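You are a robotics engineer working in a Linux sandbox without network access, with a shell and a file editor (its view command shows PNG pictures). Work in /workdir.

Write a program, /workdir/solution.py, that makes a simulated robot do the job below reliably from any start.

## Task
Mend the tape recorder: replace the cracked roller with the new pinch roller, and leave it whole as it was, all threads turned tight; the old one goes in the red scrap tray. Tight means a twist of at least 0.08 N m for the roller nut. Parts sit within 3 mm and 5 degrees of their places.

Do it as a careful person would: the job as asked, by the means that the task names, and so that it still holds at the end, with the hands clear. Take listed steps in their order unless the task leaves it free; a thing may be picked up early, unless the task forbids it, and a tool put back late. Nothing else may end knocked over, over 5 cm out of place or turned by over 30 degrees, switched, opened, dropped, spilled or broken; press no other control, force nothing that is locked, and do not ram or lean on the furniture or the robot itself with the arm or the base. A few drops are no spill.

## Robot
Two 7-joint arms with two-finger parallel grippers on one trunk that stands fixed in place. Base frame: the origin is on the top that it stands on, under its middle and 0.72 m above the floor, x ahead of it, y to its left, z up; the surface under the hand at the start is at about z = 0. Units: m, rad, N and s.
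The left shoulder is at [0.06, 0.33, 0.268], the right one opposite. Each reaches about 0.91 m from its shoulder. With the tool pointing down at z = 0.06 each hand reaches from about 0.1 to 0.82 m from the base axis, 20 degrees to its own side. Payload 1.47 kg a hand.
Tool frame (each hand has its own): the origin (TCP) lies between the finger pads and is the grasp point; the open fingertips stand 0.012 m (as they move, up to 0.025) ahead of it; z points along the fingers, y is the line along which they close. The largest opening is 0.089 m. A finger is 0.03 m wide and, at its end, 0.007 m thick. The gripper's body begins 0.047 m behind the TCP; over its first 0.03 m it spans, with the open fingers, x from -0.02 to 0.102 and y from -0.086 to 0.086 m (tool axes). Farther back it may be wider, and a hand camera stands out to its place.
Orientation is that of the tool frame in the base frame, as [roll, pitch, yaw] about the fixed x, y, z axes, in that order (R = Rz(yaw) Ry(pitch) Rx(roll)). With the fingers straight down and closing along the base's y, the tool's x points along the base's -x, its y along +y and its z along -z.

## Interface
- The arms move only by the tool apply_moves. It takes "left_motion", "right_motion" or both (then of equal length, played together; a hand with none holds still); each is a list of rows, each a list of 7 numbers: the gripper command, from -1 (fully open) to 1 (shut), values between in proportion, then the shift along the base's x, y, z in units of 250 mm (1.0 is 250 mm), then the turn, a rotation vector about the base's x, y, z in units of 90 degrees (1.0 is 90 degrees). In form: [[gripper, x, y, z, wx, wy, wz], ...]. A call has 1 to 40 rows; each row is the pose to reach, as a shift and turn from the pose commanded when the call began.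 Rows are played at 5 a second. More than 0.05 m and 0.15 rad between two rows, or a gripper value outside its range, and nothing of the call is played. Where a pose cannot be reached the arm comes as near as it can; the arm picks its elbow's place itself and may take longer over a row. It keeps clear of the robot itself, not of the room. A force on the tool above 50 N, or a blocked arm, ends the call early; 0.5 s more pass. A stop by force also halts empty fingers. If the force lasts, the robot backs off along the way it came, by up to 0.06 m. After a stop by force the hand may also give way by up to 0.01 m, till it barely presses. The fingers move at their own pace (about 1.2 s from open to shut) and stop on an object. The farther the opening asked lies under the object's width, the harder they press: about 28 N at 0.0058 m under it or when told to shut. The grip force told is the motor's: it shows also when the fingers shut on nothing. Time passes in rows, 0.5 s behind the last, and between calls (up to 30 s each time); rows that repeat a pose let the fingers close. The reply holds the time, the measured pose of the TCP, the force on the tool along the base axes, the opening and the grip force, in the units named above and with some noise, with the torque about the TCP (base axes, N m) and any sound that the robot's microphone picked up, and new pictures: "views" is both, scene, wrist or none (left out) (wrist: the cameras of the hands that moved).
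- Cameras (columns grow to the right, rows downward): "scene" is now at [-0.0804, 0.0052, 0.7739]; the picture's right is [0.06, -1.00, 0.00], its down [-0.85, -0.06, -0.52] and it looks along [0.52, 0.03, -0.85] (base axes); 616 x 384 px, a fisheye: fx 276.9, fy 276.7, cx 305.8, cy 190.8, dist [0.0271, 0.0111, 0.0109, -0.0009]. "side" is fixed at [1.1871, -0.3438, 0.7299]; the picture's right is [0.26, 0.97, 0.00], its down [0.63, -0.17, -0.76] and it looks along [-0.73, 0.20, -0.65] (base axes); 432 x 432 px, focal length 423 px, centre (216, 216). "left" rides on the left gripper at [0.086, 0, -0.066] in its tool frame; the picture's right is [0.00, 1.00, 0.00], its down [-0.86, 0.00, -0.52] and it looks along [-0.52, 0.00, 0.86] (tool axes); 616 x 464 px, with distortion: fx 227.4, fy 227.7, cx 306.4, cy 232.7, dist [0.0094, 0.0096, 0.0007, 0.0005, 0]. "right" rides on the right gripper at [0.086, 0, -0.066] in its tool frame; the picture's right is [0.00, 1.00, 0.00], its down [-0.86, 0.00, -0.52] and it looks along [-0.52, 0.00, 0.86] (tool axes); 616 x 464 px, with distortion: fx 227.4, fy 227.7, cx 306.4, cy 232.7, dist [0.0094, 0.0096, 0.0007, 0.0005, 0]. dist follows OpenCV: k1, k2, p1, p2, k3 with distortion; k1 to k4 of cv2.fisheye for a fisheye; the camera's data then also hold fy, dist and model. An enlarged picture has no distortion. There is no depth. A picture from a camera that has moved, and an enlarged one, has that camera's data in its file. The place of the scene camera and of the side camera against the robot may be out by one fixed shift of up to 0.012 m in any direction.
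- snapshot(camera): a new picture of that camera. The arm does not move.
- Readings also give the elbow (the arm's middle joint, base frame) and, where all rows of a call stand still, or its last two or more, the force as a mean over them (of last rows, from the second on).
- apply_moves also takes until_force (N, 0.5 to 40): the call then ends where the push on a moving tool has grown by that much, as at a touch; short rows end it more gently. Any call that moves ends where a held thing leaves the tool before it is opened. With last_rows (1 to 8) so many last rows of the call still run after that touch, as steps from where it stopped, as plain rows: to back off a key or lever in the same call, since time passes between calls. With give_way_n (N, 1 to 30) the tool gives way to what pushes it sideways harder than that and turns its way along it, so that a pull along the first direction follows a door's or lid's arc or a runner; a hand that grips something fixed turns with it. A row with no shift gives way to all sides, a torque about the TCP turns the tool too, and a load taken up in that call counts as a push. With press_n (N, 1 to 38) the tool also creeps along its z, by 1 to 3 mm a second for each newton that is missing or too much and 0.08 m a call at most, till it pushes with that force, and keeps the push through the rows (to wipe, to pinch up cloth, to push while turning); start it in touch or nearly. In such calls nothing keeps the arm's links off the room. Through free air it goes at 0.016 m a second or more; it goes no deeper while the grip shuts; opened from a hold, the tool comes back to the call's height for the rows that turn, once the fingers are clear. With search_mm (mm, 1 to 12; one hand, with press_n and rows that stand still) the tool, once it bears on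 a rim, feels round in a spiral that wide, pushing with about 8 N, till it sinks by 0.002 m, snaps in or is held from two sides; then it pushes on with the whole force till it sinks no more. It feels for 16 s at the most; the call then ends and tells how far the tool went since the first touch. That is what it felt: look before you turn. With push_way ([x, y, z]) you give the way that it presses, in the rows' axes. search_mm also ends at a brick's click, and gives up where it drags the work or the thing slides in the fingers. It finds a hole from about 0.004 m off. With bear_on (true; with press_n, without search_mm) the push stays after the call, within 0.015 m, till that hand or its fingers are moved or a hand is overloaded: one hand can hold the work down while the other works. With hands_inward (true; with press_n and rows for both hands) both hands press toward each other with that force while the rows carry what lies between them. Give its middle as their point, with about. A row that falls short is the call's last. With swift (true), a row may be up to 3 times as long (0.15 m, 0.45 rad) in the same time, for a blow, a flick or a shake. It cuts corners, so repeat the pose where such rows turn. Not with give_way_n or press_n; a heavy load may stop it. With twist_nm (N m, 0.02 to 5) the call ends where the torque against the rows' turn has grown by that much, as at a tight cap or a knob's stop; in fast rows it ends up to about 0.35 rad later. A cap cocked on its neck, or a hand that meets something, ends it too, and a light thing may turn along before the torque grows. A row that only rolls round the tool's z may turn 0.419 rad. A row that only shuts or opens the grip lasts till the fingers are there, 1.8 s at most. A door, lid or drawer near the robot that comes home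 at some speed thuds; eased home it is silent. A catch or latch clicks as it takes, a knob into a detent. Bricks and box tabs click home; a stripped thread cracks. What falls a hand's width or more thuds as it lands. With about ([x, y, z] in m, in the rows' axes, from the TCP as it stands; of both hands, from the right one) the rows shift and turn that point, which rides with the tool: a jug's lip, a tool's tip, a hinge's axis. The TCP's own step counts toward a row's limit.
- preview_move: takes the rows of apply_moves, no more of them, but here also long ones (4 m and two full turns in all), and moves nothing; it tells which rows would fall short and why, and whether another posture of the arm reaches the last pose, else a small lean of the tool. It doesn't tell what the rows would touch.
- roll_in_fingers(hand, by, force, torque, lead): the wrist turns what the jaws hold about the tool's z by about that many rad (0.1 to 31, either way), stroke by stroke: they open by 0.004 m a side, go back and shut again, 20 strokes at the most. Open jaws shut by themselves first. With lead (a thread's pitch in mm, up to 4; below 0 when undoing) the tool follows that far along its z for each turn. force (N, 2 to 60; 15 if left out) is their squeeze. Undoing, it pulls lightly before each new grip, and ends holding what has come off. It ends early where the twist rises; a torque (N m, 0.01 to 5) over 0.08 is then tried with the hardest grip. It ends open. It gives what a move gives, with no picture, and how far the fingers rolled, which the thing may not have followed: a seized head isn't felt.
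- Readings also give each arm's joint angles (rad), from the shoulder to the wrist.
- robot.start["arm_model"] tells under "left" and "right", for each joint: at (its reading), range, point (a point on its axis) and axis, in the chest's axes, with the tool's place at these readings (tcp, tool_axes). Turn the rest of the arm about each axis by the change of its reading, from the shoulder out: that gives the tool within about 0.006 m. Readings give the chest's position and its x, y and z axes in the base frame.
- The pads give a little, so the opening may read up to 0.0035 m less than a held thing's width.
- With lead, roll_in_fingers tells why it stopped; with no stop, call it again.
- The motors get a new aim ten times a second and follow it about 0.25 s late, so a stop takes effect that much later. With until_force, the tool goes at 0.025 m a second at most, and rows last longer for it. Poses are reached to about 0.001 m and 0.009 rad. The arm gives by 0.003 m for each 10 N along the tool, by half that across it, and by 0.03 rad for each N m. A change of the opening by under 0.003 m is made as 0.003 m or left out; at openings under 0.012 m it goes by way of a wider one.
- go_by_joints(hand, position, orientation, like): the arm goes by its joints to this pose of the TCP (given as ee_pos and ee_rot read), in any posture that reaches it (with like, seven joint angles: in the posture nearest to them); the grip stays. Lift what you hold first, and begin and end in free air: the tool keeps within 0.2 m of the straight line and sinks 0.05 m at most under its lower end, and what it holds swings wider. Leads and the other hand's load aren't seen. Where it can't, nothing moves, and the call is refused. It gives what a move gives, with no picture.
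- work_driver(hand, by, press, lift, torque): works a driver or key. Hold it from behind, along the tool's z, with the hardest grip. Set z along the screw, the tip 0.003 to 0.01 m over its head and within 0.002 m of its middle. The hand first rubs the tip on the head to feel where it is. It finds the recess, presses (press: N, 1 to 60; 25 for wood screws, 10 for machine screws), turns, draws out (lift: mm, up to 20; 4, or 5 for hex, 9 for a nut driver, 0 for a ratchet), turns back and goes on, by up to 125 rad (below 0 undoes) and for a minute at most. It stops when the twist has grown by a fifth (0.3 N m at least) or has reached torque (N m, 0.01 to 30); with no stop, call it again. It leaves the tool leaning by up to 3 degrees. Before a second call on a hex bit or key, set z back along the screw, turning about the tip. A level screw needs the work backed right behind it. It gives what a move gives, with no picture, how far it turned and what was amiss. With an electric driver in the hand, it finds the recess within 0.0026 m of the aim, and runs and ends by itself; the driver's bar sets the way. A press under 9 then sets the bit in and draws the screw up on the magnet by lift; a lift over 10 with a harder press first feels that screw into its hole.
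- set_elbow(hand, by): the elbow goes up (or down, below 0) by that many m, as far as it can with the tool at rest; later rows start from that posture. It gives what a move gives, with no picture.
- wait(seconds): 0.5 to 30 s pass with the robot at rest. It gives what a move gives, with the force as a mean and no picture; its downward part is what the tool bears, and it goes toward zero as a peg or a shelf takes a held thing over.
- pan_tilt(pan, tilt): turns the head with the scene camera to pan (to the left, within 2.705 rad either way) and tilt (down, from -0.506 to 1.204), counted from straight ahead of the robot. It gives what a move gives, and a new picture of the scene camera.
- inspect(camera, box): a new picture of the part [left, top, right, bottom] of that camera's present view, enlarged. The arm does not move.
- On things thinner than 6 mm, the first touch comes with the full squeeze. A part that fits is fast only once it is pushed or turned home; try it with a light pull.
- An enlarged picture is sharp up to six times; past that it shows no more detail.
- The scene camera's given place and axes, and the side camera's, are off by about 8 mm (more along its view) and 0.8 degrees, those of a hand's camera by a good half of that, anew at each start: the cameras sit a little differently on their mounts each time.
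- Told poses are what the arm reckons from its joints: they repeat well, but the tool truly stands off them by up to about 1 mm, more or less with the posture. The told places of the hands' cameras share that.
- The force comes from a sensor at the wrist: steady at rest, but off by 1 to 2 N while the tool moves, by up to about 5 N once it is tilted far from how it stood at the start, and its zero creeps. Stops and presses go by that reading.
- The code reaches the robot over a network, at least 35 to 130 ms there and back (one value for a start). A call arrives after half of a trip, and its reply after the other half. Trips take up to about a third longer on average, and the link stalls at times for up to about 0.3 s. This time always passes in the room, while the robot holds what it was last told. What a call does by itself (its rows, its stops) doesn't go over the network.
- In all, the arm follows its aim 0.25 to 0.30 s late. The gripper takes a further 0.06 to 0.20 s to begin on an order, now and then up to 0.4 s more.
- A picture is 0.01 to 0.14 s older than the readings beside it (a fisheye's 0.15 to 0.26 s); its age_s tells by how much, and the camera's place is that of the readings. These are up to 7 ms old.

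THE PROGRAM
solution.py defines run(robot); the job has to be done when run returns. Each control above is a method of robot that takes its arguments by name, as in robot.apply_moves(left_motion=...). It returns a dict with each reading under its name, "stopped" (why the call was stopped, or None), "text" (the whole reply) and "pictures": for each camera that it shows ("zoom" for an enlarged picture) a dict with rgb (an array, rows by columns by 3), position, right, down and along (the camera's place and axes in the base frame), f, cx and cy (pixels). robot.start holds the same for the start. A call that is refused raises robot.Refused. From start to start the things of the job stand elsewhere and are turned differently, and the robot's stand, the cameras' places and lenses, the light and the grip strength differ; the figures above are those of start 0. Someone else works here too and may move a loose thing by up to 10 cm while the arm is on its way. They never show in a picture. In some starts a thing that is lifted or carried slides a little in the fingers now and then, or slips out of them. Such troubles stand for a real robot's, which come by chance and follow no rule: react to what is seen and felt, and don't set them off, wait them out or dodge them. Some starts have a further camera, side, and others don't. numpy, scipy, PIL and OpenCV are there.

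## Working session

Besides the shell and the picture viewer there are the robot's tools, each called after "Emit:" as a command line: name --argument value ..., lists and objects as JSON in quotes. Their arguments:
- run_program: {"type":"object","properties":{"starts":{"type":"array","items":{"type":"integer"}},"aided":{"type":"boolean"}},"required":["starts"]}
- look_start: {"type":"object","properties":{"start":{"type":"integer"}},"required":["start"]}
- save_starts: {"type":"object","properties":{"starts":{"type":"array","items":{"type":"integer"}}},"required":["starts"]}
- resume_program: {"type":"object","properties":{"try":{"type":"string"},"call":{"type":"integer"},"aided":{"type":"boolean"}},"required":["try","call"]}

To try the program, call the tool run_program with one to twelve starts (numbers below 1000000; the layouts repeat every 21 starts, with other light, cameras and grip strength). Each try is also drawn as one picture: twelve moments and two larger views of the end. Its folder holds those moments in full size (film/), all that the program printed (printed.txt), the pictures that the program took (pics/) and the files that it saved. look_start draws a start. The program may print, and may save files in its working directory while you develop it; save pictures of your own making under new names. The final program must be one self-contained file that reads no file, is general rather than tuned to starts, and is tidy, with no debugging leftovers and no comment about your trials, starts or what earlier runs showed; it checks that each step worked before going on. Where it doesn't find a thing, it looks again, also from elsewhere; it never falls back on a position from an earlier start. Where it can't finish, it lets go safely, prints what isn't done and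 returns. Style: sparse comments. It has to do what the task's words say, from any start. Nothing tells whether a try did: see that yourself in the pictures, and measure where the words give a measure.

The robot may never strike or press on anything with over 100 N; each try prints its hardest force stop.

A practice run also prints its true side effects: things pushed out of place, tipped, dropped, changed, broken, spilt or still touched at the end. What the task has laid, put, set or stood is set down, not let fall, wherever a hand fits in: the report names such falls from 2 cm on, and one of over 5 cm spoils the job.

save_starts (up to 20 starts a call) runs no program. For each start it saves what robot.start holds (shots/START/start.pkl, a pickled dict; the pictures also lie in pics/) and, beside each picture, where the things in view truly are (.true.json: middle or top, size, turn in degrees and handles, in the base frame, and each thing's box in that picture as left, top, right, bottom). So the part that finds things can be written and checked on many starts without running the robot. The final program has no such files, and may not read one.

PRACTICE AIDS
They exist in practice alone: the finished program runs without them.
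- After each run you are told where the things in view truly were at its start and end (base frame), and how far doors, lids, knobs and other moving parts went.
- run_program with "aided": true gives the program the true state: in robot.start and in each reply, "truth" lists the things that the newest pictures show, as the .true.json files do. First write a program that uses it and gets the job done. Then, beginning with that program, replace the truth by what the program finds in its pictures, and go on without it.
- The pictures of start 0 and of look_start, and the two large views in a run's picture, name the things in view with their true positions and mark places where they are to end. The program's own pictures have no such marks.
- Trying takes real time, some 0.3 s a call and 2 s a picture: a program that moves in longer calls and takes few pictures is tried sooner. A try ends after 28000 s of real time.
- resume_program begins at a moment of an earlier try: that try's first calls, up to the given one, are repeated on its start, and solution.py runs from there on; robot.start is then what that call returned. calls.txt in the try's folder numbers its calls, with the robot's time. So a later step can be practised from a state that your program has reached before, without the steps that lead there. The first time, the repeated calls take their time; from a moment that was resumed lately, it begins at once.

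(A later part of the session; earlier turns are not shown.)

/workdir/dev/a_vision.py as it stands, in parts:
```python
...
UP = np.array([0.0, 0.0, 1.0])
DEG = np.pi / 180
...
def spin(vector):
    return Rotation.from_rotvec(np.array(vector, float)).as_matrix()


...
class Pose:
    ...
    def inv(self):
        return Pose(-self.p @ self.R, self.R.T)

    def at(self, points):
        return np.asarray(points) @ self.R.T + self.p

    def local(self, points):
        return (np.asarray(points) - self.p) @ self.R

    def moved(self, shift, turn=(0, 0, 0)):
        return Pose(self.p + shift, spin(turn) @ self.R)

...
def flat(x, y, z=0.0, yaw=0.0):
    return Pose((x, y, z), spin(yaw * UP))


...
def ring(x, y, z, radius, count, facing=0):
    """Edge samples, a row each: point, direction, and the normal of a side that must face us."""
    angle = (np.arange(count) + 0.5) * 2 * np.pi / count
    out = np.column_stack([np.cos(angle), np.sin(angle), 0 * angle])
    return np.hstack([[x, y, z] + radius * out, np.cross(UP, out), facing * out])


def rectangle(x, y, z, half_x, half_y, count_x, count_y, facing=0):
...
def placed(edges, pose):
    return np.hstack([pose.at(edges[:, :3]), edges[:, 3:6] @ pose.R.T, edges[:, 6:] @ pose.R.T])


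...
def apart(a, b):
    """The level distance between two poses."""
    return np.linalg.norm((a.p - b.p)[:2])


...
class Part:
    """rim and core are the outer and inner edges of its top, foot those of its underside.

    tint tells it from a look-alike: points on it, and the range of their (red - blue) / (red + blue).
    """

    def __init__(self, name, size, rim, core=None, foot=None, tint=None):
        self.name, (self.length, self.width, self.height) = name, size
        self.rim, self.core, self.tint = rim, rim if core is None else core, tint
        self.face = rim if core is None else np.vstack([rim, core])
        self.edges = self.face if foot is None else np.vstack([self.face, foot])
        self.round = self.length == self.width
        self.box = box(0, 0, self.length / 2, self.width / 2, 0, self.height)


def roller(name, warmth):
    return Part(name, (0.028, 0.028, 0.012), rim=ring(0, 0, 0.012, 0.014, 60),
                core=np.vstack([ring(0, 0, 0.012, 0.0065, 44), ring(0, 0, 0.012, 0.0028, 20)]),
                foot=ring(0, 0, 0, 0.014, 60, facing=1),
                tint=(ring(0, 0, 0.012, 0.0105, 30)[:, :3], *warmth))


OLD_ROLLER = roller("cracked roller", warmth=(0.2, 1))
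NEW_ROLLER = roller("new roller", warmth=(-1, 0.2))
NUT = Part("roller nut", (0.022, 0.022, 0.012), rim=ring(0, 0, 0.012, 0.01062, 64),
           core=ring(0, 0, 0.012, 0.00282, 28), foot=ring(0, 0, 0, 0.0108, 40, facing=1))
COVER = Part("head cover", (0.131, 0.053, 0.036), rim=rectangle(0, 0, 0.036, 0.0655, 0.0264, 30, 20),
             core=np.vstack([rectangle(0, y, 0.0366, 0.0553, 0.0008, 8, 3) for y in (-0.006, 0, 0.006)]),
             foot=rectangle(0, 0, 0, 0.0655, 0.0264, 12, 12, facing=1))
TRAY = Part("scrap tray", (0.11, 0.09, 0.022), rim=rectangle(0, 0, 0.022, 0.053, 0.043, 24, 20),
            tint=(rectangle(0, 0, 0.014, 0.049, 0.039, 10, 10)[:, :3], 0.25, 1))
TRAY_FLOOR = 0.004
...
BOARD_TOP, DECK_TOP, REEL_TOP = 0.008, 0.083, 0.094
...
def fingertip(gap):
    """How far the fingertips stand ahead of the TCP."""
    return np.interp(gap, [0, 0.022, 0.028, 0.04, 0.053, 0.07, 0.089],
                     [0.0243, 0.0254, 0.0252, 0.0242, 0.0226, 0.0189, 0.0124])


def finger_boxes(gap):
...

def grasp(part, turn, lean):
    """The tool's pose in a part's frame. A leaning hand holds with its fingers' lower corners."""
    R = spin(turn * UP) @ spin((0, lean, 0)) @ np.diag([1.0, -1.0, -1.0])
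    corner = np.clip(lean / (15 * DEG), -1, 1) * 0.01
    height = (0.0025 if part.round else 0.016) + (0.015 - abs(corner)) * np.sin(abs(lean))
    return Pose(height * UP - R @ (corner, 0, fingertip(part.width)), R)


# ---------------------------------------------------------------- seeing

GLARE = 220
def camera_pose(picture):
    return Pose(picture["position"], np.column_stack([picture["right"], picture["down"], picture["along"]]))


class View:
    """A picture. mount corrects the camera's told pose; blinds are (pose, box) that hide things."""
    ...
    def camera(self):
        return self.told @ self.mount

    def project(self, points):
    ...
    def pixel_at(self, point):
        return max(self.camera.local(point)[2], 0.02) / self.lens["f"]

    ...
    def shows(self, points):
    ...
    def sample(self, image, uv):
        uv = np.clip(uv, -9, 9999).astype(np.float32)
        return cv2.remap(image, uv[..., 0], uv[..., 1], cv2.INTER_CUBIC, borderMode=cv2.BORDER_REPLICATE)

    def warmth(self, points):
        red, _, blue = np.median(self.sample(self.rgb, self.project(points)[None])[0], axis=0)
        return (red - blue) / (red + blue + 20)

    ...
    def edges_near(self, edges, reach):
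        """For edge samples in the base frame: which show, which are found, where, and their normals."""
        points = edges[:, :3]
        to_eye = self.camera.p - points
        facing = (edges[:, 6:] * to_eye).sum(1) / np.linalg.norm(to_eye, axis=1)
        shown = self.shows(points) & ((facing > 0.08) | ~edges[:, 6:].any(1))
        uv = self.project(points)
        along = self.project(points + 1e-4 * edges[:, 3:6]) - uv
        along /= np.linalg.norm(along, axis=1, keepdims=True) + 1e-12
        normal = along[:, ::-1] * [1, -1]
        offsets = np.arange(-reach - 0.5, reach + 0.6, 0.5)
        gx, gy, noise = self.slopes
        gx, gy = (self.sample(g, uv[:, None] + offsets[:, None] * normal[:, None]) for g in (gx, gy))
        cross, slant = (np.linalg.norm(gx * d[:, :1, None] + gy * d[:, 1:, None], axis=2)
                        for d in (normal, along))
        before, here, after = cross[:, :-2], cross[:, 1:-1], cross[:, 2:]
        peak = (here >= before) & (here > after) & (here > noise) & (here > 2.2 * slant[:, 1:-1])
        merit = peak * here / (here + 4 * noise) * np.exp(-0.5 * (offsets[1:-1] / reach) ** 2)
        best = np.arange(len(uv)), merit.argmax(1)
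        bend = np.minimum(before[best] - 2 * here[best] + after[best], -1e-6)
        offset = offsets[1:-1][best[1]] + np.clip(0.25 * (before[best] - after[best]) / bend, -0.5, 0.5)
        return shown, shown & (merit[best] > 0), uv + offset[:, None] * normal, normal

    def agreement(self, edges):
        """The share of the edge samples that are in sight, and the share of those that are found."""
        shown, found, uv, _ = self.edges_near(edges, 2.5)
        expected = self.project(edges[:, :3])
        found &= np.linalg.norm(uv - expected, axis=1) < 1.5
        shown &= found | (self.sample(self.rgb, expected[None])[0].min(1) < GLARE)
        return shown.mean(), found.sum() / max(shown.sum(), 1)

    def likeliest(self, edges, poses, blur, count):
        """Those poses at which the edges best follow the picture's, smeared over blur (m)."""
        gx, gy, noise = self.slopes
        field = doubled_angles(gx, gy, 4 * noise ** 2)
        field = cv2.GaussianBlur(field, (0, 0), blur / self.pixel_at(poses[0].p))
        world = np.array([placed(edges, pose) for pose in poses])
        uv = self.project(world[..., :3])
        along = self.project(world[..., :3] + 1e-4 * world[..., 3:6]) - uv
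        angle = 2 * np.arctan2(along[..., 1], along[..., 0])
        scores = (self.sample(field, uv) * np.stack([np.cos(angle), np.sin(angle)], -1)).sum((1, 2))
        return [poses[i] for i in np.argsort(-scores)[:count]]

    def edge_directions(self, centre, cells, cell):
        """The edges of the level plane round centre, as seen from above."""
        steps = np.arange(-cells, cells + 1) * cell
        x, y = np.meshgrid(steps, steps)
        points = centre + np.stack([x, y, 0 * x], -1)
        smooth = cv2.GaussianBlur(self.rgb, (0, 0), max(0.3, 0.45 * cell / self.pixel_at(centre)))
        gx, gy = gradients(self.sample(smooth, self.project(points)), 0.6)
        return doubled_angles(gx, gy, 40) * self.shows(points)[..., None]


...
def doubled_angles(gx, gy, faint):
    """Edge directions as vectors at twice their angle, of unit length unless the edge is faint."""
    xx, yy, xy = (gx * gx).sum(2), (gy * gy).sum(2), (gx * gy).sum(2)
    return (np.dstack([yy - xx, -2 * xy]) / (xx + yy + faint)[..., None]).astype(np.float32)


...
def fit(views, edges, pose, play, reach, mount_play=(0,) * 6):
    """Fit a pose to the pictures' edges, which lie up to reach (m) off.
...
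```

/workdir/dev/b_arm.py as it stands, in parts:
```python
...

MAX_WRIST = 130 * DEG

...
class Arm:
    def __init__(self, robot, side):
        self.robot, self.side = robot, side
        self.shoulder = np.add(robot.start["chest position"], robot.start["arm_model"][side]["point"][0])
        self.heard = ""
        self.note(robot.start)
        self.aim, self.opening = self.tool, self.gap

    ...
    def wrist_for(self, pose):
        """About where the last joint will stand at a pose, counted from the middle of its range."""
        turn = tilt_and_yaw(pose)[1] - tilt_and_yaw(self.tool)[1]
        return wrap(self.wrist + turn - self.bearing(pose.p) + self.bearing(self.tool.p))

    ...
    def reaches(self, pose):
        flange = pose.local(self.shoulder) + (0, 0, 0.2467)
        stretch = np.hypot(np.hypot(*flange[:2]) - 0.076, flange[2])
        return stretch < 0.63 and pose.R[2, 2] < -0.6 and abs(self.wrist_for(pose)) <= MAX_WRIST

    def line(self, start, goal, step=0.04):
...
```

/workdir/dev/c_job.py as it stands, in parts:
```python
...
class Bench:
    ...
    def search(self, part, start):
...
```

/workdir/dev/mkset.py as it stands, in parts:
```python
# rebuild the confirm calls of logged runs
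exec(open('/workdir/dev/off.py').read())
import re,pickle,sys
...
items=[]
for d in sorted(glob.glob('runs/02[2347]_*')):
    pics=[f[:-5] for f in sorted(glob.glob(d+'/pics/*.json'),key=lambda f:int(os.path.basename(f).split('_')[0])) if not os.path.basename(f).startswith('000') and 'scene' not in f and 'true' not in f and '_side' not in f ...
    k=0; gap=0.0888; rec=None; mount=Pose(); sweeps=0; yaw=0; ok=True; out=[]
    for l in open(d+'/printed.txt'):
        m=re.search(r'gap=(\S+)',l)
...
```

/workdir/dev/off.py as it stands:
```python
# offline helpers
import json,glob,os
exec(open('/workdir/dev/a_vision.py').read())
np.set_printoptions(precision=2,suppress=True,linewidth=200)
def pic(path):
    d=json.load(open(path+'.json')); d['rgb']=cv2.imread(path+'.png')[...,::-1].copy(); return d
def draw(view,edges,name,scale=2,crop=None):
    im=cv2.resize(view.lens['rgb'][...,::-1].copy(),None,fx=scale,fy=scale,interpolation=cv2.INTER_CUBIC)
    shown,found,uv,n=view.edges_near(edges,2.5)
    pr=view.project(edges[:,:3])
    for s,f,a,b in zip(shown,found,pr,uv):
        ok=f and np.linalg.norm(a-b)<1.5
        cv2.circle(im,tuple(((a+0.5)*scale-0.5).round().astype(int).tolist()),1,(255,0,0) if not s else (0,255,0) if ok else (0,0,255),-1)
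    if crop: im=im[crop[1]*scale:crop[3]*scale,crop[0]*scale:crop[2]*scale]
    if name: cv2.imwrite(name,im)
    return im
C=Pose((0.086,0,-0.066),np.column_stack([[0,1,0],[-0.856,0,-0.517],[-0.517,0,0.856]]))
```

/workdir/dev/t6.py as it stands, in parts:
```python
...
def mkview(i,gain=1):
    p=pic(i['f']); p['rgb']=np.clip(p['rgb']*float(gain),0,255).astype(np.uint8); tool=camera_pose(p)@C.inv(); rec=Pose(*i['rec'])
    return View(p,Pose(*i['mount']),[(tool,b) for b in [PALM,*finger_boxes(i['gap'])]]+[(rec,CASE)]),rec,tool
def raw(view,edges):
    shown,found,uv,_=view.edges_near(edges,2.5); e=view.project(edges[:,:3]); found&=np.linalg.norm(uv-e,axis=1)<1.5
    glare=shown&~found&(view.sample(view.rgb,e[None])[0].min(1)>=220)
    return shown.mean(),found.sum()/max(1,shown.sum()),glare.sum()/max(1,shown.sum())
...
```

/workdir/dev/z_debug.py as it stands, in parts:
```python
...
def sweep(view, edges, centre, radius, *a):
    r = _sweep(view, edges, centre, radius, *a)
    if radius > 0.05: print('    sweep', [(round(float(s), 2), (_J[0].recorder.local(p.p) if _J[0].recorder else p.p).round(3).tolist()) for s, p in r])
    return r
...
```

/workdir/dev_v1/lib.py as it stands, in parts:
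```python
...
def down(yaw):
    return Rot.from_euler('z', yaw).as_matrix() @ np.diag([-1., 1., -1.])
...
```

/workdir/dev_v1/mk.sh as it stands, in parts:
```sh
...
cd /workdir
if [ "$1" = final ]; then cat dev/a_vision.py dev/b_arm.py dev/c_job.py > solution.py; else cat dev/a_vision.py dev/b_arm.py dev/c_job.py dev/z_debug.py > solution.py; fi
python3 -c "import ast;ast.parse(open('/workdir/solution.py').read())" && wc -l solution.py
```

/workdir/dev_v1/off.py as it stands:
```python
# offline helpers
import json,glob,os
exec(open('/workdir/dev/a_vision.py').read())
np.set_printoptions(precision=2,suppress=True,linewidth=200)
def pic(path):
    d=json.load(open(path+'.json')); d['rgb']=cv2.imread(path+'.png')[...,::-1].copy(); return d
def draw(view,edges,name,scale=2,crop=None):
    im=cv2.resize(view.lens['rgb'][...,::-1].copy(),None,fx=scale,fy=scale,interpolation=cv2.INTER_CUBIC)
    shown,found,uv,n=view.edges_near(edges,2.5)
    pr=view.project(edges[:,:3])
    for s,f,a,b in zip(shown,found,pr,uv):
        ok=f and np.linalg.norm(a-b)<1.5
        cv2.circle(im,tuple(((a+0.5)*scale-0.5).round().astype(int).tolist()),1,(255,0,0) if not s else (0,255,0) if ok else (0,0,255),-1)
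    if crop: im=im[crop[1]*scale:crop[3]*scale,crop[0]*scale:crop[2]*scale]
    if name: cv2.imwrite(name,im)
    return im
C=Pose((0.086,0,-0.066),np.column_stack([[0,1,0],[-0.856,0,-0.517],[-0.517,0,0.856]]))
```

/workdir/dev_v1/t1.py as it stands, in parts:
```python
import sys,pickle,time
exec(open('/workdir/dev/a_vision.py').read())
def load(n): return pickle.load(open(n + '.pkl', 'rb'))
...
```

```bash
cd /workdir && cat > dev/t7.py <<'E'
exec(open('/workdir/dev/t6.py').read().split("if __name__")[0])
import time
def anneal(self, edges, pose, shift, turn, blur, count=3, N=3000, rounds=6, keep=100):
    gx, gy, noise = self.slopes
    field = doubled_angles(gx, gy, 4 * noise ** 2)
    random, middle = np.random.default_rng(0), edges[:, :3].mean(0)
    p, R = pose.at(middle)[None], pose.R[None]
    for scale in np.geomspace(1, 0.05, rounds):
        pick = random.integers(len(p), size=N)
        p = p[pick] + scale * random.normal(size=(N, 3)) @ shift
        R = spin(scale * random.normal(size=(N, 3)) @ turn) @ R[pick]
        points = (edges[:, :3] - middle) @ R.transpose(0, 2, 1) + p[:, None]
        uv = self.project(points)
        along = self.project(points + 1e-4 * edges[:, 3:6] @ R.transpose(0, 2, 1)) - uv
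        angle = 2 * np.arctan2(along[..., 1], along[..., 0])
        smeared = cv2.GaussianBlur(field, (0, 0), max(1, scale * blur / self.pixel_at(pose.p)))
        scores = (self.sample(smeared, uv) * np.stack([np.cos(angle), np.sin(angle)], -1)).sum((1, 2))
        best = np.argsort(-scores)[:keep]
        p, R = p[best], R[best]
    return [Pose(a - b @ middle, b) for a, b in zip(p[:count], R)]
def judge(view,part,pose):
    r=[raw(view,placed(e,pose)) for e in (part.rim,part.core,part.edges)]
    return [x[1]/(1.0001-x[2]) for x in r]+[r[2][1]]
if __name__=='__main__':
  seen=set(); N,rounds,keep,blur=[eval(a) for a in sys.argv[1:5]]; good=n=0
  for i in S:
    if i['part']!='head cover' or i['truth'] is None or i['held'] or not 5<i['ttilt']<90: continue
    view,rec,tool=mkview(i); part=COVER
    key=(i['run'],tuple(tool.p.round(2)))
    T=rec.at(i['truth'])
    if key in seen or not view.shows(T[None]+[[0.04,0,0.02],[-0.04,0,0.02],[0,0.04,0.02],[0,-0.04,0.02]]).all() or apart(tool,Pose(T))>0.15: continue
    seen.add(key); t=time.process_time()
    yaws=np.arange(-90,90,3)*DEG
    found=sweep(view,part.face,tool.p*(1,1,0)+BOARD_TOP*UP,0.24,0.002,yaws,3)
    for level in (0.085,0.102): found+=sweep(view,part.face,rec.p+level*UP,0.15,0.002,yaws,2)
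    found=[p for s,p in sorted(found,key=lambda a:-a[0])[:3]]
    res=[]
    for g in found:
        ray=g.p-view.camera.p; ray/=np.linalg.norm(ray)
        shift=np.eye(3)*0.012+np.outer(ray,ray)*0.02
        for start in anneal(view,part.face,g,shift,np.diag([0.4,0.4,0.15]),blur,1,N,rounds,keep):
            pose=fit([view],part.edges,start,(0.005,0.005,0.006,0.1,0.1,0.05),0.002)
            res.append((judge(view,part,pose),np.linalg.norm(pose.at((0,0,0.018))-T)*1000,pose.tilt/DEG,np.linalg.norm(view.project(g.at((0,0,.036)))-view.project(T))))
    j,e,tl,px=max(res,key=lambda r:r[0][2]); n+=1; good+=e<5 and j[2]>0.75
    print(i['run'],i['n'],i['ttilt'],np.array(j),f'err {e:.0f} tilt {tl:.0f} px {min(r[3] for r in res):.0f} t {time.process_time()-t:.1f}')
  print(good,n)
E
python3 dev/t7.py 3000 6 100 0.005
```

```text
027_start200 37 55 [1.   1.   0.95 0.95] err 90 tilt 82 px 72 t 2.0
027_start200 40 55 [1. 0. 1. 1.] err 108 tilt 81 px 72 t 2.0
027_start202 37 38 [1.   1.   0.95 0.95] err 132 tilt 68 px 7 t 2.0
027_start202 236 37 [1.   1.   0.96 0.96] err 92 tilt 60 px 15 t 2.0
027_start202 239 37 [1.   0.91 0.96 0.96] err 2 tilt 37 px 3 t 2.2
027_start202 245 37 [1.   0.88 0.95 0.96] err 2 tilt 37 px 3 t 2.6
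027_start202 250 37 [0.99 0.86 0.94 0.94] err 2 tilt 37 px 3 t 2.6
027_start202 261 37 [0.97 1.   0.86 0.86] err 131 tilt 49 px 13 t 2.6
027_start203 77 12 [1.   0.   0.95 0.95] err 84 tilt 63 px 12 t 2.5
027_start203 84 12 [1. 1. 1. 1.] err 89 tilt 64 px 13 t 2.6
027_start203 86 12 [1.   1.   0.95 0.93] err 163 tilt 78 px 11 t 2.8
027_start204 59 35 [1.   1.   0.95 0.95] err 91 tilt 88 px 5 t 2.7
027_start204 200 34 [0.99 1.   0.94 0.94] err 131 tilt 71 px 19 t 2.4
027_start204 203 34 [0.99 0.94 0.94 0.94] err 112 tilt 72 px 6 t 2.4
027_start206 37 11 [1.  1.  0.9 0.9] err 221 tilt 46 px 15 t 2.4
027_start206 40 11 [1.   1.   0.95 0.96] err 226 tilt 46 px 14 t 2.3
027_start211 276 40 [1.   1.   0.91 0.91] err 168 tilt 56 px 5 t 2.2
027_start211 284 40 [0.95 0.91 0.87 0.87] err 152 tilt 53 px 28 t 2.1
3 18
```

```bash
cd /workdir && python3 - <<'E'
s=open('dev/t7.py').read()
s=s.replace("        best = np.argsort(-scores)[:keep]\n","""        to_eye = self.camera.p - p
        facing = (R[:, :, 2] * to_eye).sum(1) / np.linalg.norm(to_eye, axis=1)
        scores *= np.clip(facing / 0.8, 0, 1) * (R[:, 2, 2] > 0.5)
        best = np.argsort(-scores)[:keep]
""")
open('dev/t7.py','w').write(s)
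E
python3 dev/t7.py 3000 6 100 0.005;  python3 dev/t7.py 5000 8 200 0.003 | tail -1; python3 dev/t7.py 5000 8 50 0.002 | tail -1
```

```text
027_start200 37 55 [0.86 0.   0.64 0.64] err 109 tilt 30 px 72 t 2.2
027_start200 40 55 [0.85 0.   0.63 0.63] err 110 tilt 26 px 72 t 2.2
027_start202 37 38 [1.   0.89 0.96 0.96] err 1 tilt 38 px 7 t 1.9
027_start202 236 37 [0.9  0.83 0.81 0.81] err 10 tilt 35 px 15 t 2.1
027_start202 239 37 [0.89 0.36 0.65 0.65] err 109 tilt 15 px 3 t 2.1
027_start202 245 37 [0.93 0.32 0.66 0.66] err 125 tilt 16 px 3 t 2.1
027_start202 250 37 [0.86 0.61 0.71 0.71] err 15 tilt 29 px 3 t 2.2
027_start202 261 37 [0.58 0.76 0.58 0.58] err 116 tilt 33 px 13 t 2.2
027_start203 77 12 [0.94 0.91 0.94 0.94] err 2 tilt 12 px 12 t 2.3
027_start203 84 12 [0.99 0.91 0.95 0.96] err 2 tilt 12 px 13 t 2.4
027_start203 86 12 [0.91 0.77 0.82 0.82] err 3 tilt 12 px 11 t 2.5
027_start204 59 35 [0.93 0.89 0.84 0.84] err 13 tilt 32 px 5 t 2.4
027_start204 200 34 [0.97 0.86 0.94 0.94] err 1 tilt 35 px 19 t 2.4
027_start204 203 34 [0.91 0.92 0.91 0.91] err 7 tilt 31 px 6 t 2.5
027_start206 37 11 [0.96 0.   0.68 0.68] err 83 tilt 10 px 15 t 2.4
027_start206 40 11 [0.83 0.45 0.63 0.63] err 14 tilt 19 px 14 t 2.2
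027_start211 276 40 [0.84 0.7  0.74 0.74] err 14 tilt 34 px 5 t 2.2
027_start211 284 40 [0.64 0.32 0.48 0.48] err 136 tilt 7 px 28 t 2.2
5 18
6 18
4 18
```

```bash
cd /workdir && python3 - <<'E'
s=open('dev/t7.py').read()
s=s.replace("""            pose=fit([view],part.edges,start,(0.005,0.005,0.006,0.1,0.1,0.05),0.002)
""","""            pose=fit([view],part.edges,start,(0.03,0.03,0.03,0.3,0.3,0.2),0.005)
            pose=fit([view],part.edges,pose,(0.03,0.03,0.03,0.3,0.3,0.2),0.002)
""")
open('dev/t7.py','w').write(s)
a=s.index("        ray=g.p-view"); b=s.index("            pose=fit(")
s=s[:a]+"""        mid=Pose((0,0,0.036))
        for start in [g@mid@Pose(R=spin(np.array([x,y,0])*DEG))@mid.inv() for x,y in product((-30,0,30),(-30,0,30))]:
"""+s[b:].replace("0.2),0.005)","0.2),blur)")
open('dev/t8.py','w').write(s)
E
python3 dev/t7.py 3000 6 100 0.004 | cut -c1-90;  python3 dev/t8.py 0 0 0 0.012 | cut -c1-90; python3 dev/t8.py 0 0 0 0.02 | tail -1
```

```text
027_start200 37 55 [0.85 0.23 0.6  0.6 ] err 62 tilt 26 px 72 t 2.1
027_start200 40 55 [0.86 0.18 0.56 0.56] err 63 tilt 25 px 72 t 2.1
027_start202 37 38 [1.   0.89 0.96 0.96] err 1 tilt 38 px 7 t 2.1
027_start202 236 37 [0.96 0.83 0.92 0.92] err 2 tilt 37 px 15 t 2.1
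027_start202 239 37 [0.88 0.38 0.65 0.65] err 108 tilt 15 px 3 t 2.2
027_start202 245 37 [0.92 0.33 0.66 0.66] err 118 tilt 17 px 3 t 2.2
027_start202 250 37 [0.85 0.62 0.71 0.71] err 16 tilt 29 px 3 t 2.1
027_start202 261 37 [0.69 0.7  0.62 0.62] err 101 tilt 37 px 13 t 2.2
027_start203 77 12 [0.94 0.91 0.94 0.94] err 2 tilt 12 px 12 t 2.2
027_start203 84 12 [0.99 0.88 0.94 0.94] err 2 tilt 12 px 13 t 2.2
027_start203 86 12 [0.88 0.79 0.8  0.8 ] err 6 tilt 12 px 11 t 2.3
027_start204 59 35 [0.99 0.89 0.96 0.96] err 1 tilt 35 px 5 t 2.2
027_start204 200 34 [0.97 0.86 0.94 0.94] err 2 tilt 35 px 19 t 2.2
027_start204 203 34 [0.91 0.92 0.91 0.91] err 8 tilt 31 px 6 t 2.3
027_start206 37 11 [0.92 0.91 0.92 0.92] err 2 tilt 11 px 15 t 2.2
027_start206 40 11 [0.67 0.5  0.6  0.6 ] err 67 tilt 8 px 14 t 2.3
027_start211 276 40 [1.   0.86 0.95 0.95] err 1 tilt 40 px 5 t 2.5
027_start211 284 40 [0.65 0.38 0.51 0.51] err 163 tilt 31 px 28 t 2.3
8 18
027_start200 37 55 [0.8  0.32 0.62 0.62] err 58 tilt 28 px 72 t 1.9
027_start200 40 55 [0.85 0.33 0.59 0.59] err 72 tilt 25 px 72 t 1.8
027_start202 37 38 [1.   0.89 0.96 0.96] err 1 tilt 38 px 7 t 1.7
027_start202 236 37 [0.79 0.71 0.72 0.72] err 33 tilt 39 px 15 t 1.7
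027_start202 239 37 [0.65 0.67 0.67 0.67] err 34 tilt 46 px 3 t 1.7
027_start202 245 37 [0.73 0.61 0.65 0.65] err 18 tilt 28 px 3 t 1.8
027_start202 250 37 [0.8  0.82 0.78 0.78] err 10 tilt 41 px 3 t 1.8
027_start202 261 37 [0.83 0.26 0.59 0.59] err 221 tilt 2 px 13 t 1.8
027_start203 77 12 [0.91 0.82 0.84 0.84] err 4 tilt 14 px 12 t 1.9
027_start203 84 12 [0.99 0.91 0.95 0.96] err 2 tilt 12 px 13 t 1.9
027_start203 86 12 [0.88 0.79 0.8  0.8 ] err 5 tilt 12 px 11 t 2.0
027_start204 59 35 [0.99 0.89 0.96 0.96] err 1 tilt 35 px 5 t 1.9
027_start204 200 34 [0.73 0.67 0.66 0.66] err 23 tilt 38 px 19 t 1.9
027_start204 203 34 [0.92 0.91 0.93 0.93] err 1 tilt 34 px 6 t 1.7
027_start206 37 11 [0.92 0.91 0.92 0.92] err 2 tilt 11 px 15 t 1.7
027_start206 40 11 [0.89 0.95 0.92 0.92] err 11 tilt 42 px 14 t 1.8
027_start211 276 40 [1.   1.   0.97 0.97] err 169 tilt 56 px 5 t 1.8
027_start211 284 40 [0.7  0.47 0.57 0.57] err 141 tilt 11 px 28 t 1.8
6 18
8 18
```

```bash
cd /workdir && cat > /tmp/st.py <<'E'
exec(open('/workdir/dev/off.py').read())
import re,pickle
st=pickle.load(open('shots/300/start.pkl','rb'))
def vec(s): return np.array([float(x) for x in s.replace('-',' -').split()])
rows=[]
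for d in sorted(glob.glob('runs/02[2347]_*')):
    side=re.search(r'survey (\w+)',open(d+'/printed.txt').read())[1]
    sh=np.add(st['chest position'],st['arm_model'][side]['point'][0])
    best=(9,)
    for f in glob.glob(d+f'/pics/*_{side}.json'):
        if '/000' in f: continue
        t=camera_pose(json.load(open(f)))@C.inv(); fl=t.local(sh)+(0,0,0.2467); s=np.hypot(np.hypot(*fl[:2])-0.076,fl[2]); w=t.at((0,0,-0.2467))
        rows.append((round(s,3),round(np.hypot(*w[:2]),3),w.round(2).tolist(),round(t.tilt/DEG),f[5:]))
for k in (0,1):
    print([r for r in sorted(rows,key=lambda r:r[k])[:2]]); print([r for r in sorted(rows,key=lambda r:r[k]) if r[-1][:3]!='027'][:3])
for d,p,yaw,tilt in (('027_start208',(200.9,-157.4,97),-139,21),('027_start211',(243.7,-44.3,89),-86,28)):
    l=re.search(r'survey (\w+) \[(.*?)\] (\S+)',open(f'runs/{d}/printed.txt').read()); rec=flat(*vec(l[2])/1000,float(l[3])*DEG)
    sh=np.add(st['chest position'],st['arm_model'][l[1]]['point'][0])
    for sg in (-1,1):
        t=rec@Pose(np.array(p)/1000,spin(yaw*DEG*UP)@spin((0,sg*tilt*DEG,0))@np.diag([1.,-1,-1])); fl=t.local(sh)+(0,0,0.2467); w=t.at((0,0,-0.2467))
        print(d,l[1],sg,t.p,round(np.hypot(np.hypot(*fl[:2])-0.076,fl[2]),3),w,np.hypot(*w[:2]))
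print(sh,st['arm_model']['left']['range'])
E
python3 /tmp/st.py; grep -h "SHORT" runs/027_*/printed.txt | grep -o "row [0-9]*: [^;]*" | cut -d: -f2 | sort | uniq -c
```

```text
[(np.float64(0.098), np.float64(0.323), [0.21, 0.25, 0.31], 24, '027_start208/pics/330_left.json'), (np.float64(0.099), np.float64(0.174), [0.07, -0.16, 0.29], 35, '027_start207/pics/355_right.json')]
[(np.float64(0.148), np.float64(0.298), [0.22, 0.2, 0.33], 1, '024_start106/pics/099_left.json'), (np.float64(0.154), np.float64(0.255), [0.2, 0.16, 0.33], 1, '023_start16/pics/100_left.json'), (np.float64(0.154), np.float64(0.251), [0.19, 0.16, 0.33], 0, '024_start100/pics/100_left.json')]
[(np.float64(0.303), np.float64(0.158), [0.16, -0.03, 0.32], 0, '023_start7/pics/039_left.json'), (np.float64(0.309), np.float64(0.159), [0.16, -0.03, 0.34], 0, '023_start7/pics/045_left.json')]
[(np.float64(0.303), np.float64(0.158), [0.16, -0.03, 0.32], 0, '023_start7/pics/039_left.json'), (np.float64(0.309), np.float64(0.159), [0.16, -0.03, 0.34], 0, '023_start7/pics/045_left.json'), (np.float64(0.338), np.float64(0.161), [0.16, -0.03, 0.43], 0, '023_start7/pics/161_left.json')]
027_start208 left -1 [0.3 0.3 0.1] 0.119 [0.23 0.25 0.33] 0.3353951121758568
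027_start208 left 1 [0.3 0.3 0.1] 0.25 [0.37 0.35 0.33] 0.5100533127335765
027_start211 left -1 [0.23 0.2  0.09] 0.236 [0.22 0.08 0.31] 0.23999134590231927
027_start211 left 1 [0.23 0.2  0.09] 0.102 [0.23 0.32 0.31] 0.39124779168314144
[0.06 0.33 0.27] [[-3.05433, 3.05433], [-2.02458, 2.05949], [-3.05433, 3.05433], [-0.05236, 3.15905], [-3.05433, 3.05433], [-1.65806, 3.10669], [-3.05433, 3.05433]]
      4  joint 4 at its end (1 is at the shoulder)
     11  the arm would meet the robot's body
```

```bash
cd /workdir && rm -rf dev_v2 && cp -r dev dev_v2 && python3 - <<'E'
import re
def sub(s,a,b):
    assert s.count(a)==1,(s.count(a),a); return s.replace(a,b)
s=open('dev/a_vision.py').read()
a=s.index('    def likeliest('); b=s.index('    def edge_directions(')
s=s[:a]+'''    def likeness(self, part, pose):
        """How well the picture bears out a part at that pose; 0 if it does not."""
        (_, rim), (_, core), (shown, face) = (self.agreement(placed(edges, pose))
                                              for edges in (part.rim, part.core, part.face))
        if min(rim, core) < 0.5 or shown * face < 0.45 or face < (0.65 if part.round else 0.75):
            return 0
        if part.tint:
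            points, low, high = part.tint
            return face * (low <= self.warmth(pose.at(points)) <= high)
        return face

    def likeliest(self, part, pose, shifts, turns):
        """The part's best pose by a random search that narrows down.

        The rows of shifts and turns tell which way and how far it may be off the given pose.
        """
        gx, gy, noise = self.slopes
        field, blur = doubled_angles(gx, gy, 4 * noise ** 2), 0.03 * part.length / self.pixel_at(pose.p)
        random, top, count = np.random.default_rng(0), part.height * UP, 3000
        p, R = pose.at(top)[None], pose.R[None]
        for scale in np.geomspace(1, 0.05, 6):
            parents = random.integers(len(p), size=count)
            p = p[parents] + scale * random.normal(size=(count, 3)) @ shifts
            R = spin(scale * random.normal(size=(count, 3)) @ turns) @ R[parents]
            points = (part.face[:, :3] - top) @ R.transpose(0, 2, 1) + p[:, None]
            uv = self.project(points)
            along = self.project(points + 1e-4 * part.face[:, 3:6] @ R.transpose(0, 2, 1)) - uv
            angle = 2 * np.arctan2(along[..., 1], along[..., 0])
            seen = self.sample(cv2.GaussianBlur(field, (0, 0), max(1, scale * blur)), uv)
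            scores = (seen[..., 0] * np.cos(angle) + seen[..., 1] * np.sin(angle)).sum(1)
            to_eye = self.camera.p - p
            facing = (R[:, :, 2] * to_eye).sum(1) / np.linalg.norm(to_eye, axis=1)
            best = np.argsort(-scores * np.clip(facing, 0, 0.7) * (R[:, 2, 2] > 0.5))[:100]
            p, R = p[best], R[best]
        pose = Pose(p[0] - R[0] @ top, R[0])
        return fit([self], part.edges, pose, (0.03, 0.03, 0.03, 0.3, 0.3, 0.2), 0.04 * part.length)

'''+s[b:]
a=s.index('def grasp('); b=s.index('# ---------------------------------------------------------------- seeing')
s=s[:a]+'''def grasp(part, turn=0.0, lean=0.0, offset=0.0):
    """The tool's pose in a part's frame. The part lies offset from the middle of the fingers' width."""
    R = spin(turn * UP) @ spin((0, lean, 0)) @ np.diag([1.0, -1.0, -1.0])
    height = (0.0025 if part.round else 0.016) + 0.015 * np.sin(abs(lean)) - offset * np.sin(lean)
    return Pose(height * UP - R @ (offset, 0, fingertip(part.width)), R)


'''+s[b:]
open('dev/a_vision.py','w').write(s)

s=open('dev/b_arm.py').read()
s=sub(s,'''        return stretch < 0.63 and pose.R[2, 2] < -0.6 and abs(self.wrist_for(pose)) <= MAX_WRIST
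''','''        off_trunk = np.hypot(*pose.at((0, 0, -0.2467))[:2])
        return (0.13 < stretch < 0.63 and off_trunk > 0.14 and pose.R[2, 2] < -0.6
                and abs(self.wrist_for(pose)) <= MAX_WRIST)
''')
s=s.replace('(0, 0, 0.2467)','(0, 0, HAND_LENGTH)').replace('(0, 0, -0.2467)','(0, 0, -HAND_LENGTH)').replace('MAX_WRIST = 130 * DEG','MAX_WRIST, HAND_LENGTH = 130 * DEG, 0.2467')
open('dev/b_arm.py','w').write(s)
E
cat > dev/t9.py <<'E'
exec(open('/workdir/dev/t6.py').read().split("if __name__")[0])
import time
P={p.name:p for p in (COVER,NUT,OLD_ROLLER,NEW_ROLLER,TRAY)}
def confirm(view,part,guess,tool,held):
    if held:
        x,y,z=tool.R.T
        start=view.likeliest(part,guess,np.array([0.005*x,0.0005*y,0.006*z]),np.array([0.01*x,0.12*y,0.01*z]))
    elif part is COVER:
        ray=(guess.p-view.camera.p)/np.linalg.norm(guess.p-view.camera.p)
        start=view.likeliest(part,guess,0.012*np.eye(3)+0.02*np.outer(ray,ray),np.diag([0.4,0.4,0.15]))
    else: (_,start),=sweep(view,part.face,guess.p,0.012,0.0004)
    best,most=None,0
    for pose in (guess,start):
        pose=fit([view],part.edges,pose,(0.005,0.005,0.006,0.1,0.1,0 if part.round else 0.05),0.002)
        l=view.likeness(part,pose)
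        if l>most: best,most=pose,l+0.03
    return best,most
mode=sys.argv[1]; rng=np.random.default_rng(1); out=[]; gain=float(sys.argv[3]) if len(sys.argv)>3 else 1
sel=[i for i in S if i['truth'] is not None and i['part']!='scrap tray' and dict(
  held=i['held'] and i['run'][:3]!='027' and i['run']!='022_start18',
  cover=i['part']=='head cover' and not i['held'] and i['res'] is not None and i['run'][:3]!='027',
  false=i['part']=='head cover' and not i['held'] and i['run'][:3]=='027',
  round=i['part']!='head cover' and not i['held'] and i['res'] is not None)[mode]][::int(sys.argv[2])]
for i in sel:
    part=P[i['part']]
    if 'zoom' in i['f']:
        p=pic(i['f']); p['rgb']=np.clip(p['rgb']*gain,0,255).astype(np.uint8); rec=Pose(*i['rec']); view=View(p,Pose(*i['mount'])); 
        tool=rec@Pose(i['guess']); cam=view.told.p; yaw=np.arctan2(*(cam-tool.p)[1::-1]); tool=Pose(tool.p,spin(yaw*UP)@np.diag([1.,-1,-1]))
        if i['held']: view.blinds=[(Pose(tool.p+0.028*UP,tool.R),b) for b in finger_boxes(i['gap'])]
    else: view,rec,tool=mkview(i,gain)
    g=rec@flat(*(i['res'] if mode=='held' else i['guess']),i['yaw'] or 0)
    if mode=='held': g=g.moved(tool.R@(rng.uniform(-5e-3,5e-3),0,rng.uniform(-8e-3,1e-3)),tool.R[:,1]*rng.uniform(-8,8)*DEG)
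    t=time.process_time(); pose,l=confirm(view,part,g,tool,i['held']); t=time.process_time()-t
    T=lambda q:np.linalg.norm(rec.local(q.at((0,0,part.height/2)))-i['truth'])*1000
    e=pose and T(pose); e0=i['res'] is not None and np.linalg.norm(i['res']+part.height/2*UP-i['truth'])*1000
    out.append((e if pose else np.nan,l))
    if (pose and e>3.5) or (not pose and mode!='false'): print(i['run'],i['n'],part.name,i['ttilt'],pose and f'err {e:.1f} tilt {pose.tilt/DEG:.1f} l {l:.2f}',f'was {e0:.1f}')
out=np.array(out); print(mode,len(out),'none',np.isnan(out[:,0]).sum(),'err',np.nanpercentile(out[:,0],[50,90,99]),'l',np.percentile(out[out[:,1]>0,1],[0,5,50]),'t',round(t,2))
E
(python3 dev/t9.py held 1 > /tmp/o1 2>&1; python3 dev/t9.py round 3 >> /tmp/o1 2>&1) & (python3 dev/t9.py cover 1; python3 dev/t9.py false 1) > /tmp/o2 2>&1; wait; cat /tmp/o1 /tmp/o2
```

```text
022_start0 31 head cover 0 None was 1.1
022_start0 149 head cover 0 None was 1.5
022_start8 31 head cover 0 err 6.0 tilt 2.2 l 0.83 was 1.4
023_start19 123 roller nut 1 None was 1.3
023_start19 154 head cover 0 None was 1.4
023_start2 147 head cover 0 err 4.2 tilt 1.3 l 0.81 was 0.8
023_start21 31 head cover 0 None was 1.7
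023_start6 148 head cover 1 err 4.3 tilt 1.9 l 0.80 was 1.1
024_start106 147 head cover 0 err 5.3 tilt 2.3 l 0.82 was 2.4
024_start107 148 head cover 0 err 6.0 tilt 2.6 l 0.79 was 2.0
024_start111 147 head cover 0 None was 1.7
held 282 none 6 err [1.22 2.15 4.54] l [0.79 0.88 0.95] t 0.4
023_start19 127 roller nut 0 err 4.5 tilt 0.6 l 0.91 was 2.0
023_start19 136 roller nut 0 err 4.1 tilt 0.6 l 1.03 was 0.9
027_start200 241 roller nut 0 None was 167.7
round 259 none 1 err [1.26 2.09 3.3 ] l [0.77 0.85 0.96] t 0.04
023_start14 20 head cover 0 None was 1.2
023_start20 38 head cover 0 err 4.1 tilt 4.5 l 0.99 was 1.2
cover 197 none 1 err [1.07 1.85 2.69] l [0.86 0.9  0.96] t 0.43
027_start202 250 head cover 37 err 7.3 tilt 33.8 l 0.85 was 0.0
027_start202 261 head cover 37 err 56.8 tilt 30.4 l 0.78 was 0.0
027_start202 262 head cover 37 err 48.7 tilt 33.8 l 0.83 was 45.2
027_start203 49 head cover 0 err 11.2 tilt 29.7 l 0.92 was 21.8
027_start203 77 head cover 12 err 4.4 tilt 13.7 l 0.90 was 0.0
027_start203 86 head cover 12 err 5.5 tilt 11.8 l 0.87 was 2.7
027_start204 203 head cover 34 err 8.2 tilt 28.6 l 0.92 was 38.3
027_start208 238 head cover 175 err 439.6 tilt 9.8 l 0.80 was 381.3
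027_start208 273 head cover 175 err 445.2 tilt 9.4 l 0.82 was 384.8
027_start208 317 head cover 175 err 443.1 tilt 9.4 l 0.81 was 383.1
027_start209 36 head cover 0 err 49.9 tilt 23.7 l 0.79 was 44.2
027_start209 88 head cover 0 err 20.8 tilt 32.7 l 1.02 was 5.3
027_start209 102 head cover 0 err 50.9 tilt 3.1 l 0.83 was 53.0
027_start209 104 head cover 0 err 38.5 tilt 11.3 l 0.95 was 38.3
027_start211 39 head cover 0 err 13.0 tilt 20.2 l 0.88 was 1.3
false 314 none 216 err [  1.16  11.73 443.19] l [0.78 0.83 0.96] t 0.4
```

```bash
cd /workdir && python3 - <<'E'
def sub(s,a,b):
    assert s.count(a)==1,(s.count(a),a); return s.replace(a,b)
s=open('dev/a_vision.py').read()
s=sub(s,'''    tint tells it from a look-alike: points on it, and the range of their (red - blue) / (red + blue).
''','''    colours(view, pose) tells it from a look-alike.
''')
s=sub(s,"foot=None, tint=None):","foot=None, colours=lambda view, pose: True):")
s=sub(s,"self.rim, self.core, self.tint = rim, rim if core is None else core, tint","self.rim, self.core, self.colours = rim, rim if core is None else core, colours")
s=sub(s,'''def roller(name, warmth):''','''def tinted(edges, low, high):
    return lambda view, pose: low <= np.median(view.warmth(pose.at(edges[:, :3]))) <= high


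def gold_striped(view, pose):
    stripes = np.array(list(product(np.linspace(-0.052, 0.052, 20), STRIPES, [0.0366])))
    on, left, right = (view.warmth(pose.at(stripes + (0, y, 0))) for y in (0, -0.003, 0.003))
    return (on > np.maximum(left, right) + 0.03).mean() > 0.2


def roller(name, warmth):''')
s=sub(s,"tint=(ring(0, 0, 0.012, 0.0105, 30)[:, :3], *warmth))","colours=tinted(ring(0, 0, 0.012, 0.0105, 30), *warmth))")
s=sub(s,'''COVER = Part(''','''STRIPES = (-0.006, 0, 0.006)
COVER = Part(''')
s=sub(s,"for y in (-0.006, 0, 0.006)]),","for y in STRIPES]),")
s=sub(s,"foot=rectangle(0, 0, 0, 0.0655, 0.0264, 12, 12, facing=1))","foot=rectangle(0, 0, 0, 0.0655, 0.0264, 12, 12, facing=1), colours=gold_striped)")
s=sub(s,"tint=(rectangle(0, 0, 0.014, 0.049, 0.039, 10, 10)[:, :3], 0.25, 1))","colours=tinted(rectangle(0, 0, 0.014, 0.049, 0.039, 10, 10), 0.25, 1))")
s=sub(s,"red, _, blue = np.median(self.sample(self.rgb, self.project(points)[None])[0], axis=0)","red, _, blue = self.sample(self.rgb, self.project(points)[None])[0].T")
a=s.index('    def likeness('); b=s.index('    def likeliest(')
s=s[:a]+'''    def likeness(self, part, pose):
        """How well the picture bears out a part at that pose, from 0 to 1."""
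        (_, rim), (_, core), (shown, face) = (self.agreement(placed(edges, pose))
                                              for edges in (part.rim, part.core, part.face))
        return face * (min(rim, core) > 0.4 and shown > 0.4 and part.colours(self, pose))

'''+s[b:]
s=sub(s,'''        shown &= found | (self.sample(self.rgb, expected[None])[0].min(1) < GLARE)
        return shown.mean(), found.sum() / max(shown.sum(), 1)
''','''        washed_out = shown & ~found & (self.sample(self.rgb, expected[None])[0].min(1) > GLARE)
        return shown.mean(), found.sum() / max(shown.sum() - 0.6 * washed_out.sum(), 1)
''')
s=sub(s,'''        pose = Pose(p[0] - R[0] @ top, R[0])
        return fit([self], part.edges, pose, (0.03, 0.03, 0.03, 0.3, 0.3, 0.2), 0.04 * part.length)
''','''        return Pose(p[0] - R[0] @ top, R[0])
''')
open('dev/a_vision.py','w').write(s)
s=open('dev/t9.py').read()
a=s.index('def confirm('); b=s.index('mode=sys')
s=s[:a]+'''def stripes(view,pose):
    st = np.array(list(product(np.linspace(-0.052, 0.052, 20), STRIPES, [0.0366])))
    on, left, right = (view.warmth(pose.at(st + (0, y, 0))) for y in (0, -0.003, 0.003))
    return (on > np.maximum(left, right) + 0.03).mean()
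def confirm(view,part,guess,tool,held):
    if held:
        x,y,z=tool.R.T
        start=view.likeliest(part,guess,np.array([0.005*x,0.0005*y,0.006*z]),np.array([0.01*x,0.12*y,0.01*z]))
    elif part is COVER: (_,start),=sweep(view,part.face,guess.p,0.04,0.0015,guess.yaw+np.arange(-20,21,2)*DEG)
    else: (_,start),=sweep(view,part.face,guess.p,0.012,0.0004)
    best,most=None,0.62 if part.round else 0.72
    for pose in (guess,start):
        pose=fit([view],part.edges,pose,(0.005,0.005,0.006,0.1,0.1,0 if part.round else 0.05),0.002)
        l=view.likeness(part,pose)
        if l>most: best,most=pose,l
    if not best and part is COVER and not held:
        ray=(guess.p-view.camera.p)/np.linalg.norm(guess.p-view.camera.p)
        pose=view.likeliest(part,start,0.012*np.eye(3)+0.02*np.outer(ray,ray),np.diag([0.4,0.4,0.15]))
        for r in (0.005,0.002): pose=fit([view],part.edges,pose,(0.03,0.03,0.03,0.3,0.3,0.2),r)
        l=view.likeness(part,pose)
        if l>0.88: best,most=pose,l
    if best and part is COVER: ST.append(stripes(view,best))
    return best,most*bool(best)
ST=[]
'''+s[b:]+"if ST: print('stripes',np.percentile(ST,[0,2,10,50]))\n"
open('dev/t9.py','w').write(s)
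E
(python3 dev/t9.py held 1 > /tmp/o1 2>&1; python3 dev/t9.py round 3 >> /tmp/o1 2>&1) & (python3 dev/t9.py cover 1; python3 dev/t9.py false 1) > /tmp/o2 2>&1; wait; cat /tmp/o1 /tmp/o2
```

```text
022_start0 31 head cover 0 err 5.8 tilt 0.4 l 0.75 was 1.1
022_start0 149 head cover 0 err 3.9 tilt 0.6 l 0.77 was 1.5
022_start8 31 head cover 0 err 6.0 tilt 2.2 l 0.80 was 1.4
023_start10 153 head cover 0 None was 1.0
023_start16 149 head cover 0 err 5.0 tilt 3.0 l 0.77 was 0.6
023_start19 123 roller nut 1 err 4.3 tilt 0.5 l 0.91 was 1.3
023_start19 154 head cover 0 None was 1.4
023_start2 147 head cover 0 err 4.2 tilt 1.3 l 0.78 was 0.8
023_start21 31 head cover 0 err 3.5 tilt 1.4 l 0.73 was 1.7
023_start6 148 head cover 1 None was 1.1
024_start106 147 head cover 0 err 5.3 tilt 2.3 l 0.73 was 2.4
024_start107 148 head cover 0 None was 2.0
024_start111 147 head cover 0 err 7.1 tilt 0.2 l 0.79 was 1.7
held 282 none 4 err [1.22 2.23 5.44] l [0.73 0.83 0.92] t 0.37
stripes [0.23 0.26 0.44 0.82]
023_start19 127 roller nut 0 err 4.5 tilt 0.6 l 0.88 was 2.0
023_start19 136 roller nut 0 err 4.1 tilt 0.6 l 1.00 was 0.9
027_start200 241 roller nut 0 None was 167.7
round 259 none 1 err [1.26 2.09 3.3 ] l [0.74 0.82 0.93] t 0.03
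023_start19 170 head cover 0 err 4.3 tilt 1.2 l 0.85 was 0.8
cover 197 none 0 err [1.09 1.84 2.64] l [0.75 0.83 0.92] t 0.1
stripes [0.27 0.36 0.45 1.  ]
027_start202 265 head cover 0 err 4.5 tilt 3.3 l 0.79 was 0.0
027_start203 49 head cover 0 err 11.2 tilt 29.7 l 0.89 was 21.8
027_start203 78 head cover 12 err 12.2 tilt 8.4 l 0.72 was 10.8
027_start203 86 head cover 12 err 5.1 tilt 11.4 l 0.84 was 2.7
027_start204 203 head cover 34 err 7.7 tilt 31.4 l 0.92 was 38.3
false 314 none 230 err [ 1.05  1.9  11.34] l [0.72 0.85 0.93] t 0.47
stripes [0.37 0.44 0.57 1.  ]
```

```bash
cd /workdir && python3 - <<'E'
s=open('dev/a_vision.py').read()
s=s.replace("def likeliest(self, part, pose, shifts, turns):","def likeliest(self, part, pose, shifts, turns, blur):").replace("        field, blur = doubled_angles(gx, gy, 4 * noise ** 2), 0.03 * part.length / self.pixel_at(pose.p)\n","        field, blur = doubled_angles(gx, gy, 4 * noise ** 2), blur / self.pixel_at(pose.p)\n")
open('dev/a_vision.py','w').write(s)
s=open('dev/t9.py').read()
s=s.replace("np.array([0.01*x,0.12*y,0.01*z]))","np.array([0.01*x,0.12*y,0.01*z]),BL)").replace("np.diag([0.4,0.4,0.15]))","np.diag([0.4,0.4,0.15]),0.004)").replace("ST=[]","ST=[]; BL=float(os.environ.get('BL',0.001))")
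s=s.replace("held=i['held'] and","held=i['held'] and os.environ.get('PART','') in i['part'] and")
open('dev/t9.py','w').write(s)
E
(BL=0.0005 PART=cover python3 dev/t9.py held 1 > /tmp/o1 2>&1) & (BL=0.0012 PART=cover python3 dev/t9.py held 1) > /tmp/o2 2>&1; wait; cat /tmp/o1 /tmp/o2
```

```text
022_start0 31 head cover 0 err 5.8 tilt 0.4 l 0.75 was 1.1
022_start0 149 head cover 0 err 3.6 tilt 2.0 l 0.75 was 1.5
022_start13 147 head cover 0 err 5.7 tilt 1.6 l 0.78 was 0.7
022_start8 31 head cover 0 err 6.0 tilt 2.2 l 0.79 was 1.4
023_start10 153 head cover 0 None was 1.0
023_start19 154 head cover 0 None was 1.4
023_start21 31 head cover 0 err 3.5 tilt 1.4 l 0.73 was 1.7
023_start6 148 head cover 1 err 4.2 tilt 2.0 l 0.72 was 1.1
023_start7 147 head cover 0 None was 0.5
024_start102 31 head cover 0 err 6.2 tilt 1.7 l 0.76 was 1.1
024_start106 147 head cover 0 err 5.3 tilt 2.3 l 0.73 was 2.4
024_start107 148 head cover 0 None was 2.0
held 64 none 4 err [1.21 3.69 6.08] l [0.72 0.75 0.88] t 0.41
stripes [0.25 0.26 0.44 0.84]
022_start0 31 head cover 0 err 5.8 tilt 0.4 l 0.75 was 1.1
022_start13 147 head cover 0 None was 0.7
022_start8 31 head cover 0 err 6.0 tilt 2.2 l 0.80 was 1.4
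023_start10 153 head cover 0 None was 1.0
023_start19 154 head cover 0 None was 1.4
023_start21 31 head cover 0 err 3.5 tilt 1.4 l 0.73 was 1.7
023_start6 148 head cover 1 err 4.2 tilt 1.9 l 0.73 was 1.1
023_start7 147 head cover 0 None was 0.5
024_start102 31 head cover 0 err 6.2 tilt 1.7 l 0.76 was 1.1
024_start106 147 head cover 0 err 5.3 tilt 2.3 l 0.73 was 2.4
024_start107 148 head cover 0 err 6.0 tilt 2.6 l 0.73 was 2.0
held 64 none 4 err [1.22 3.61 6.09] l [0.73 0.73 0.88] t 0.35
stripes [0.25 0.26 0.44 0.84]
```

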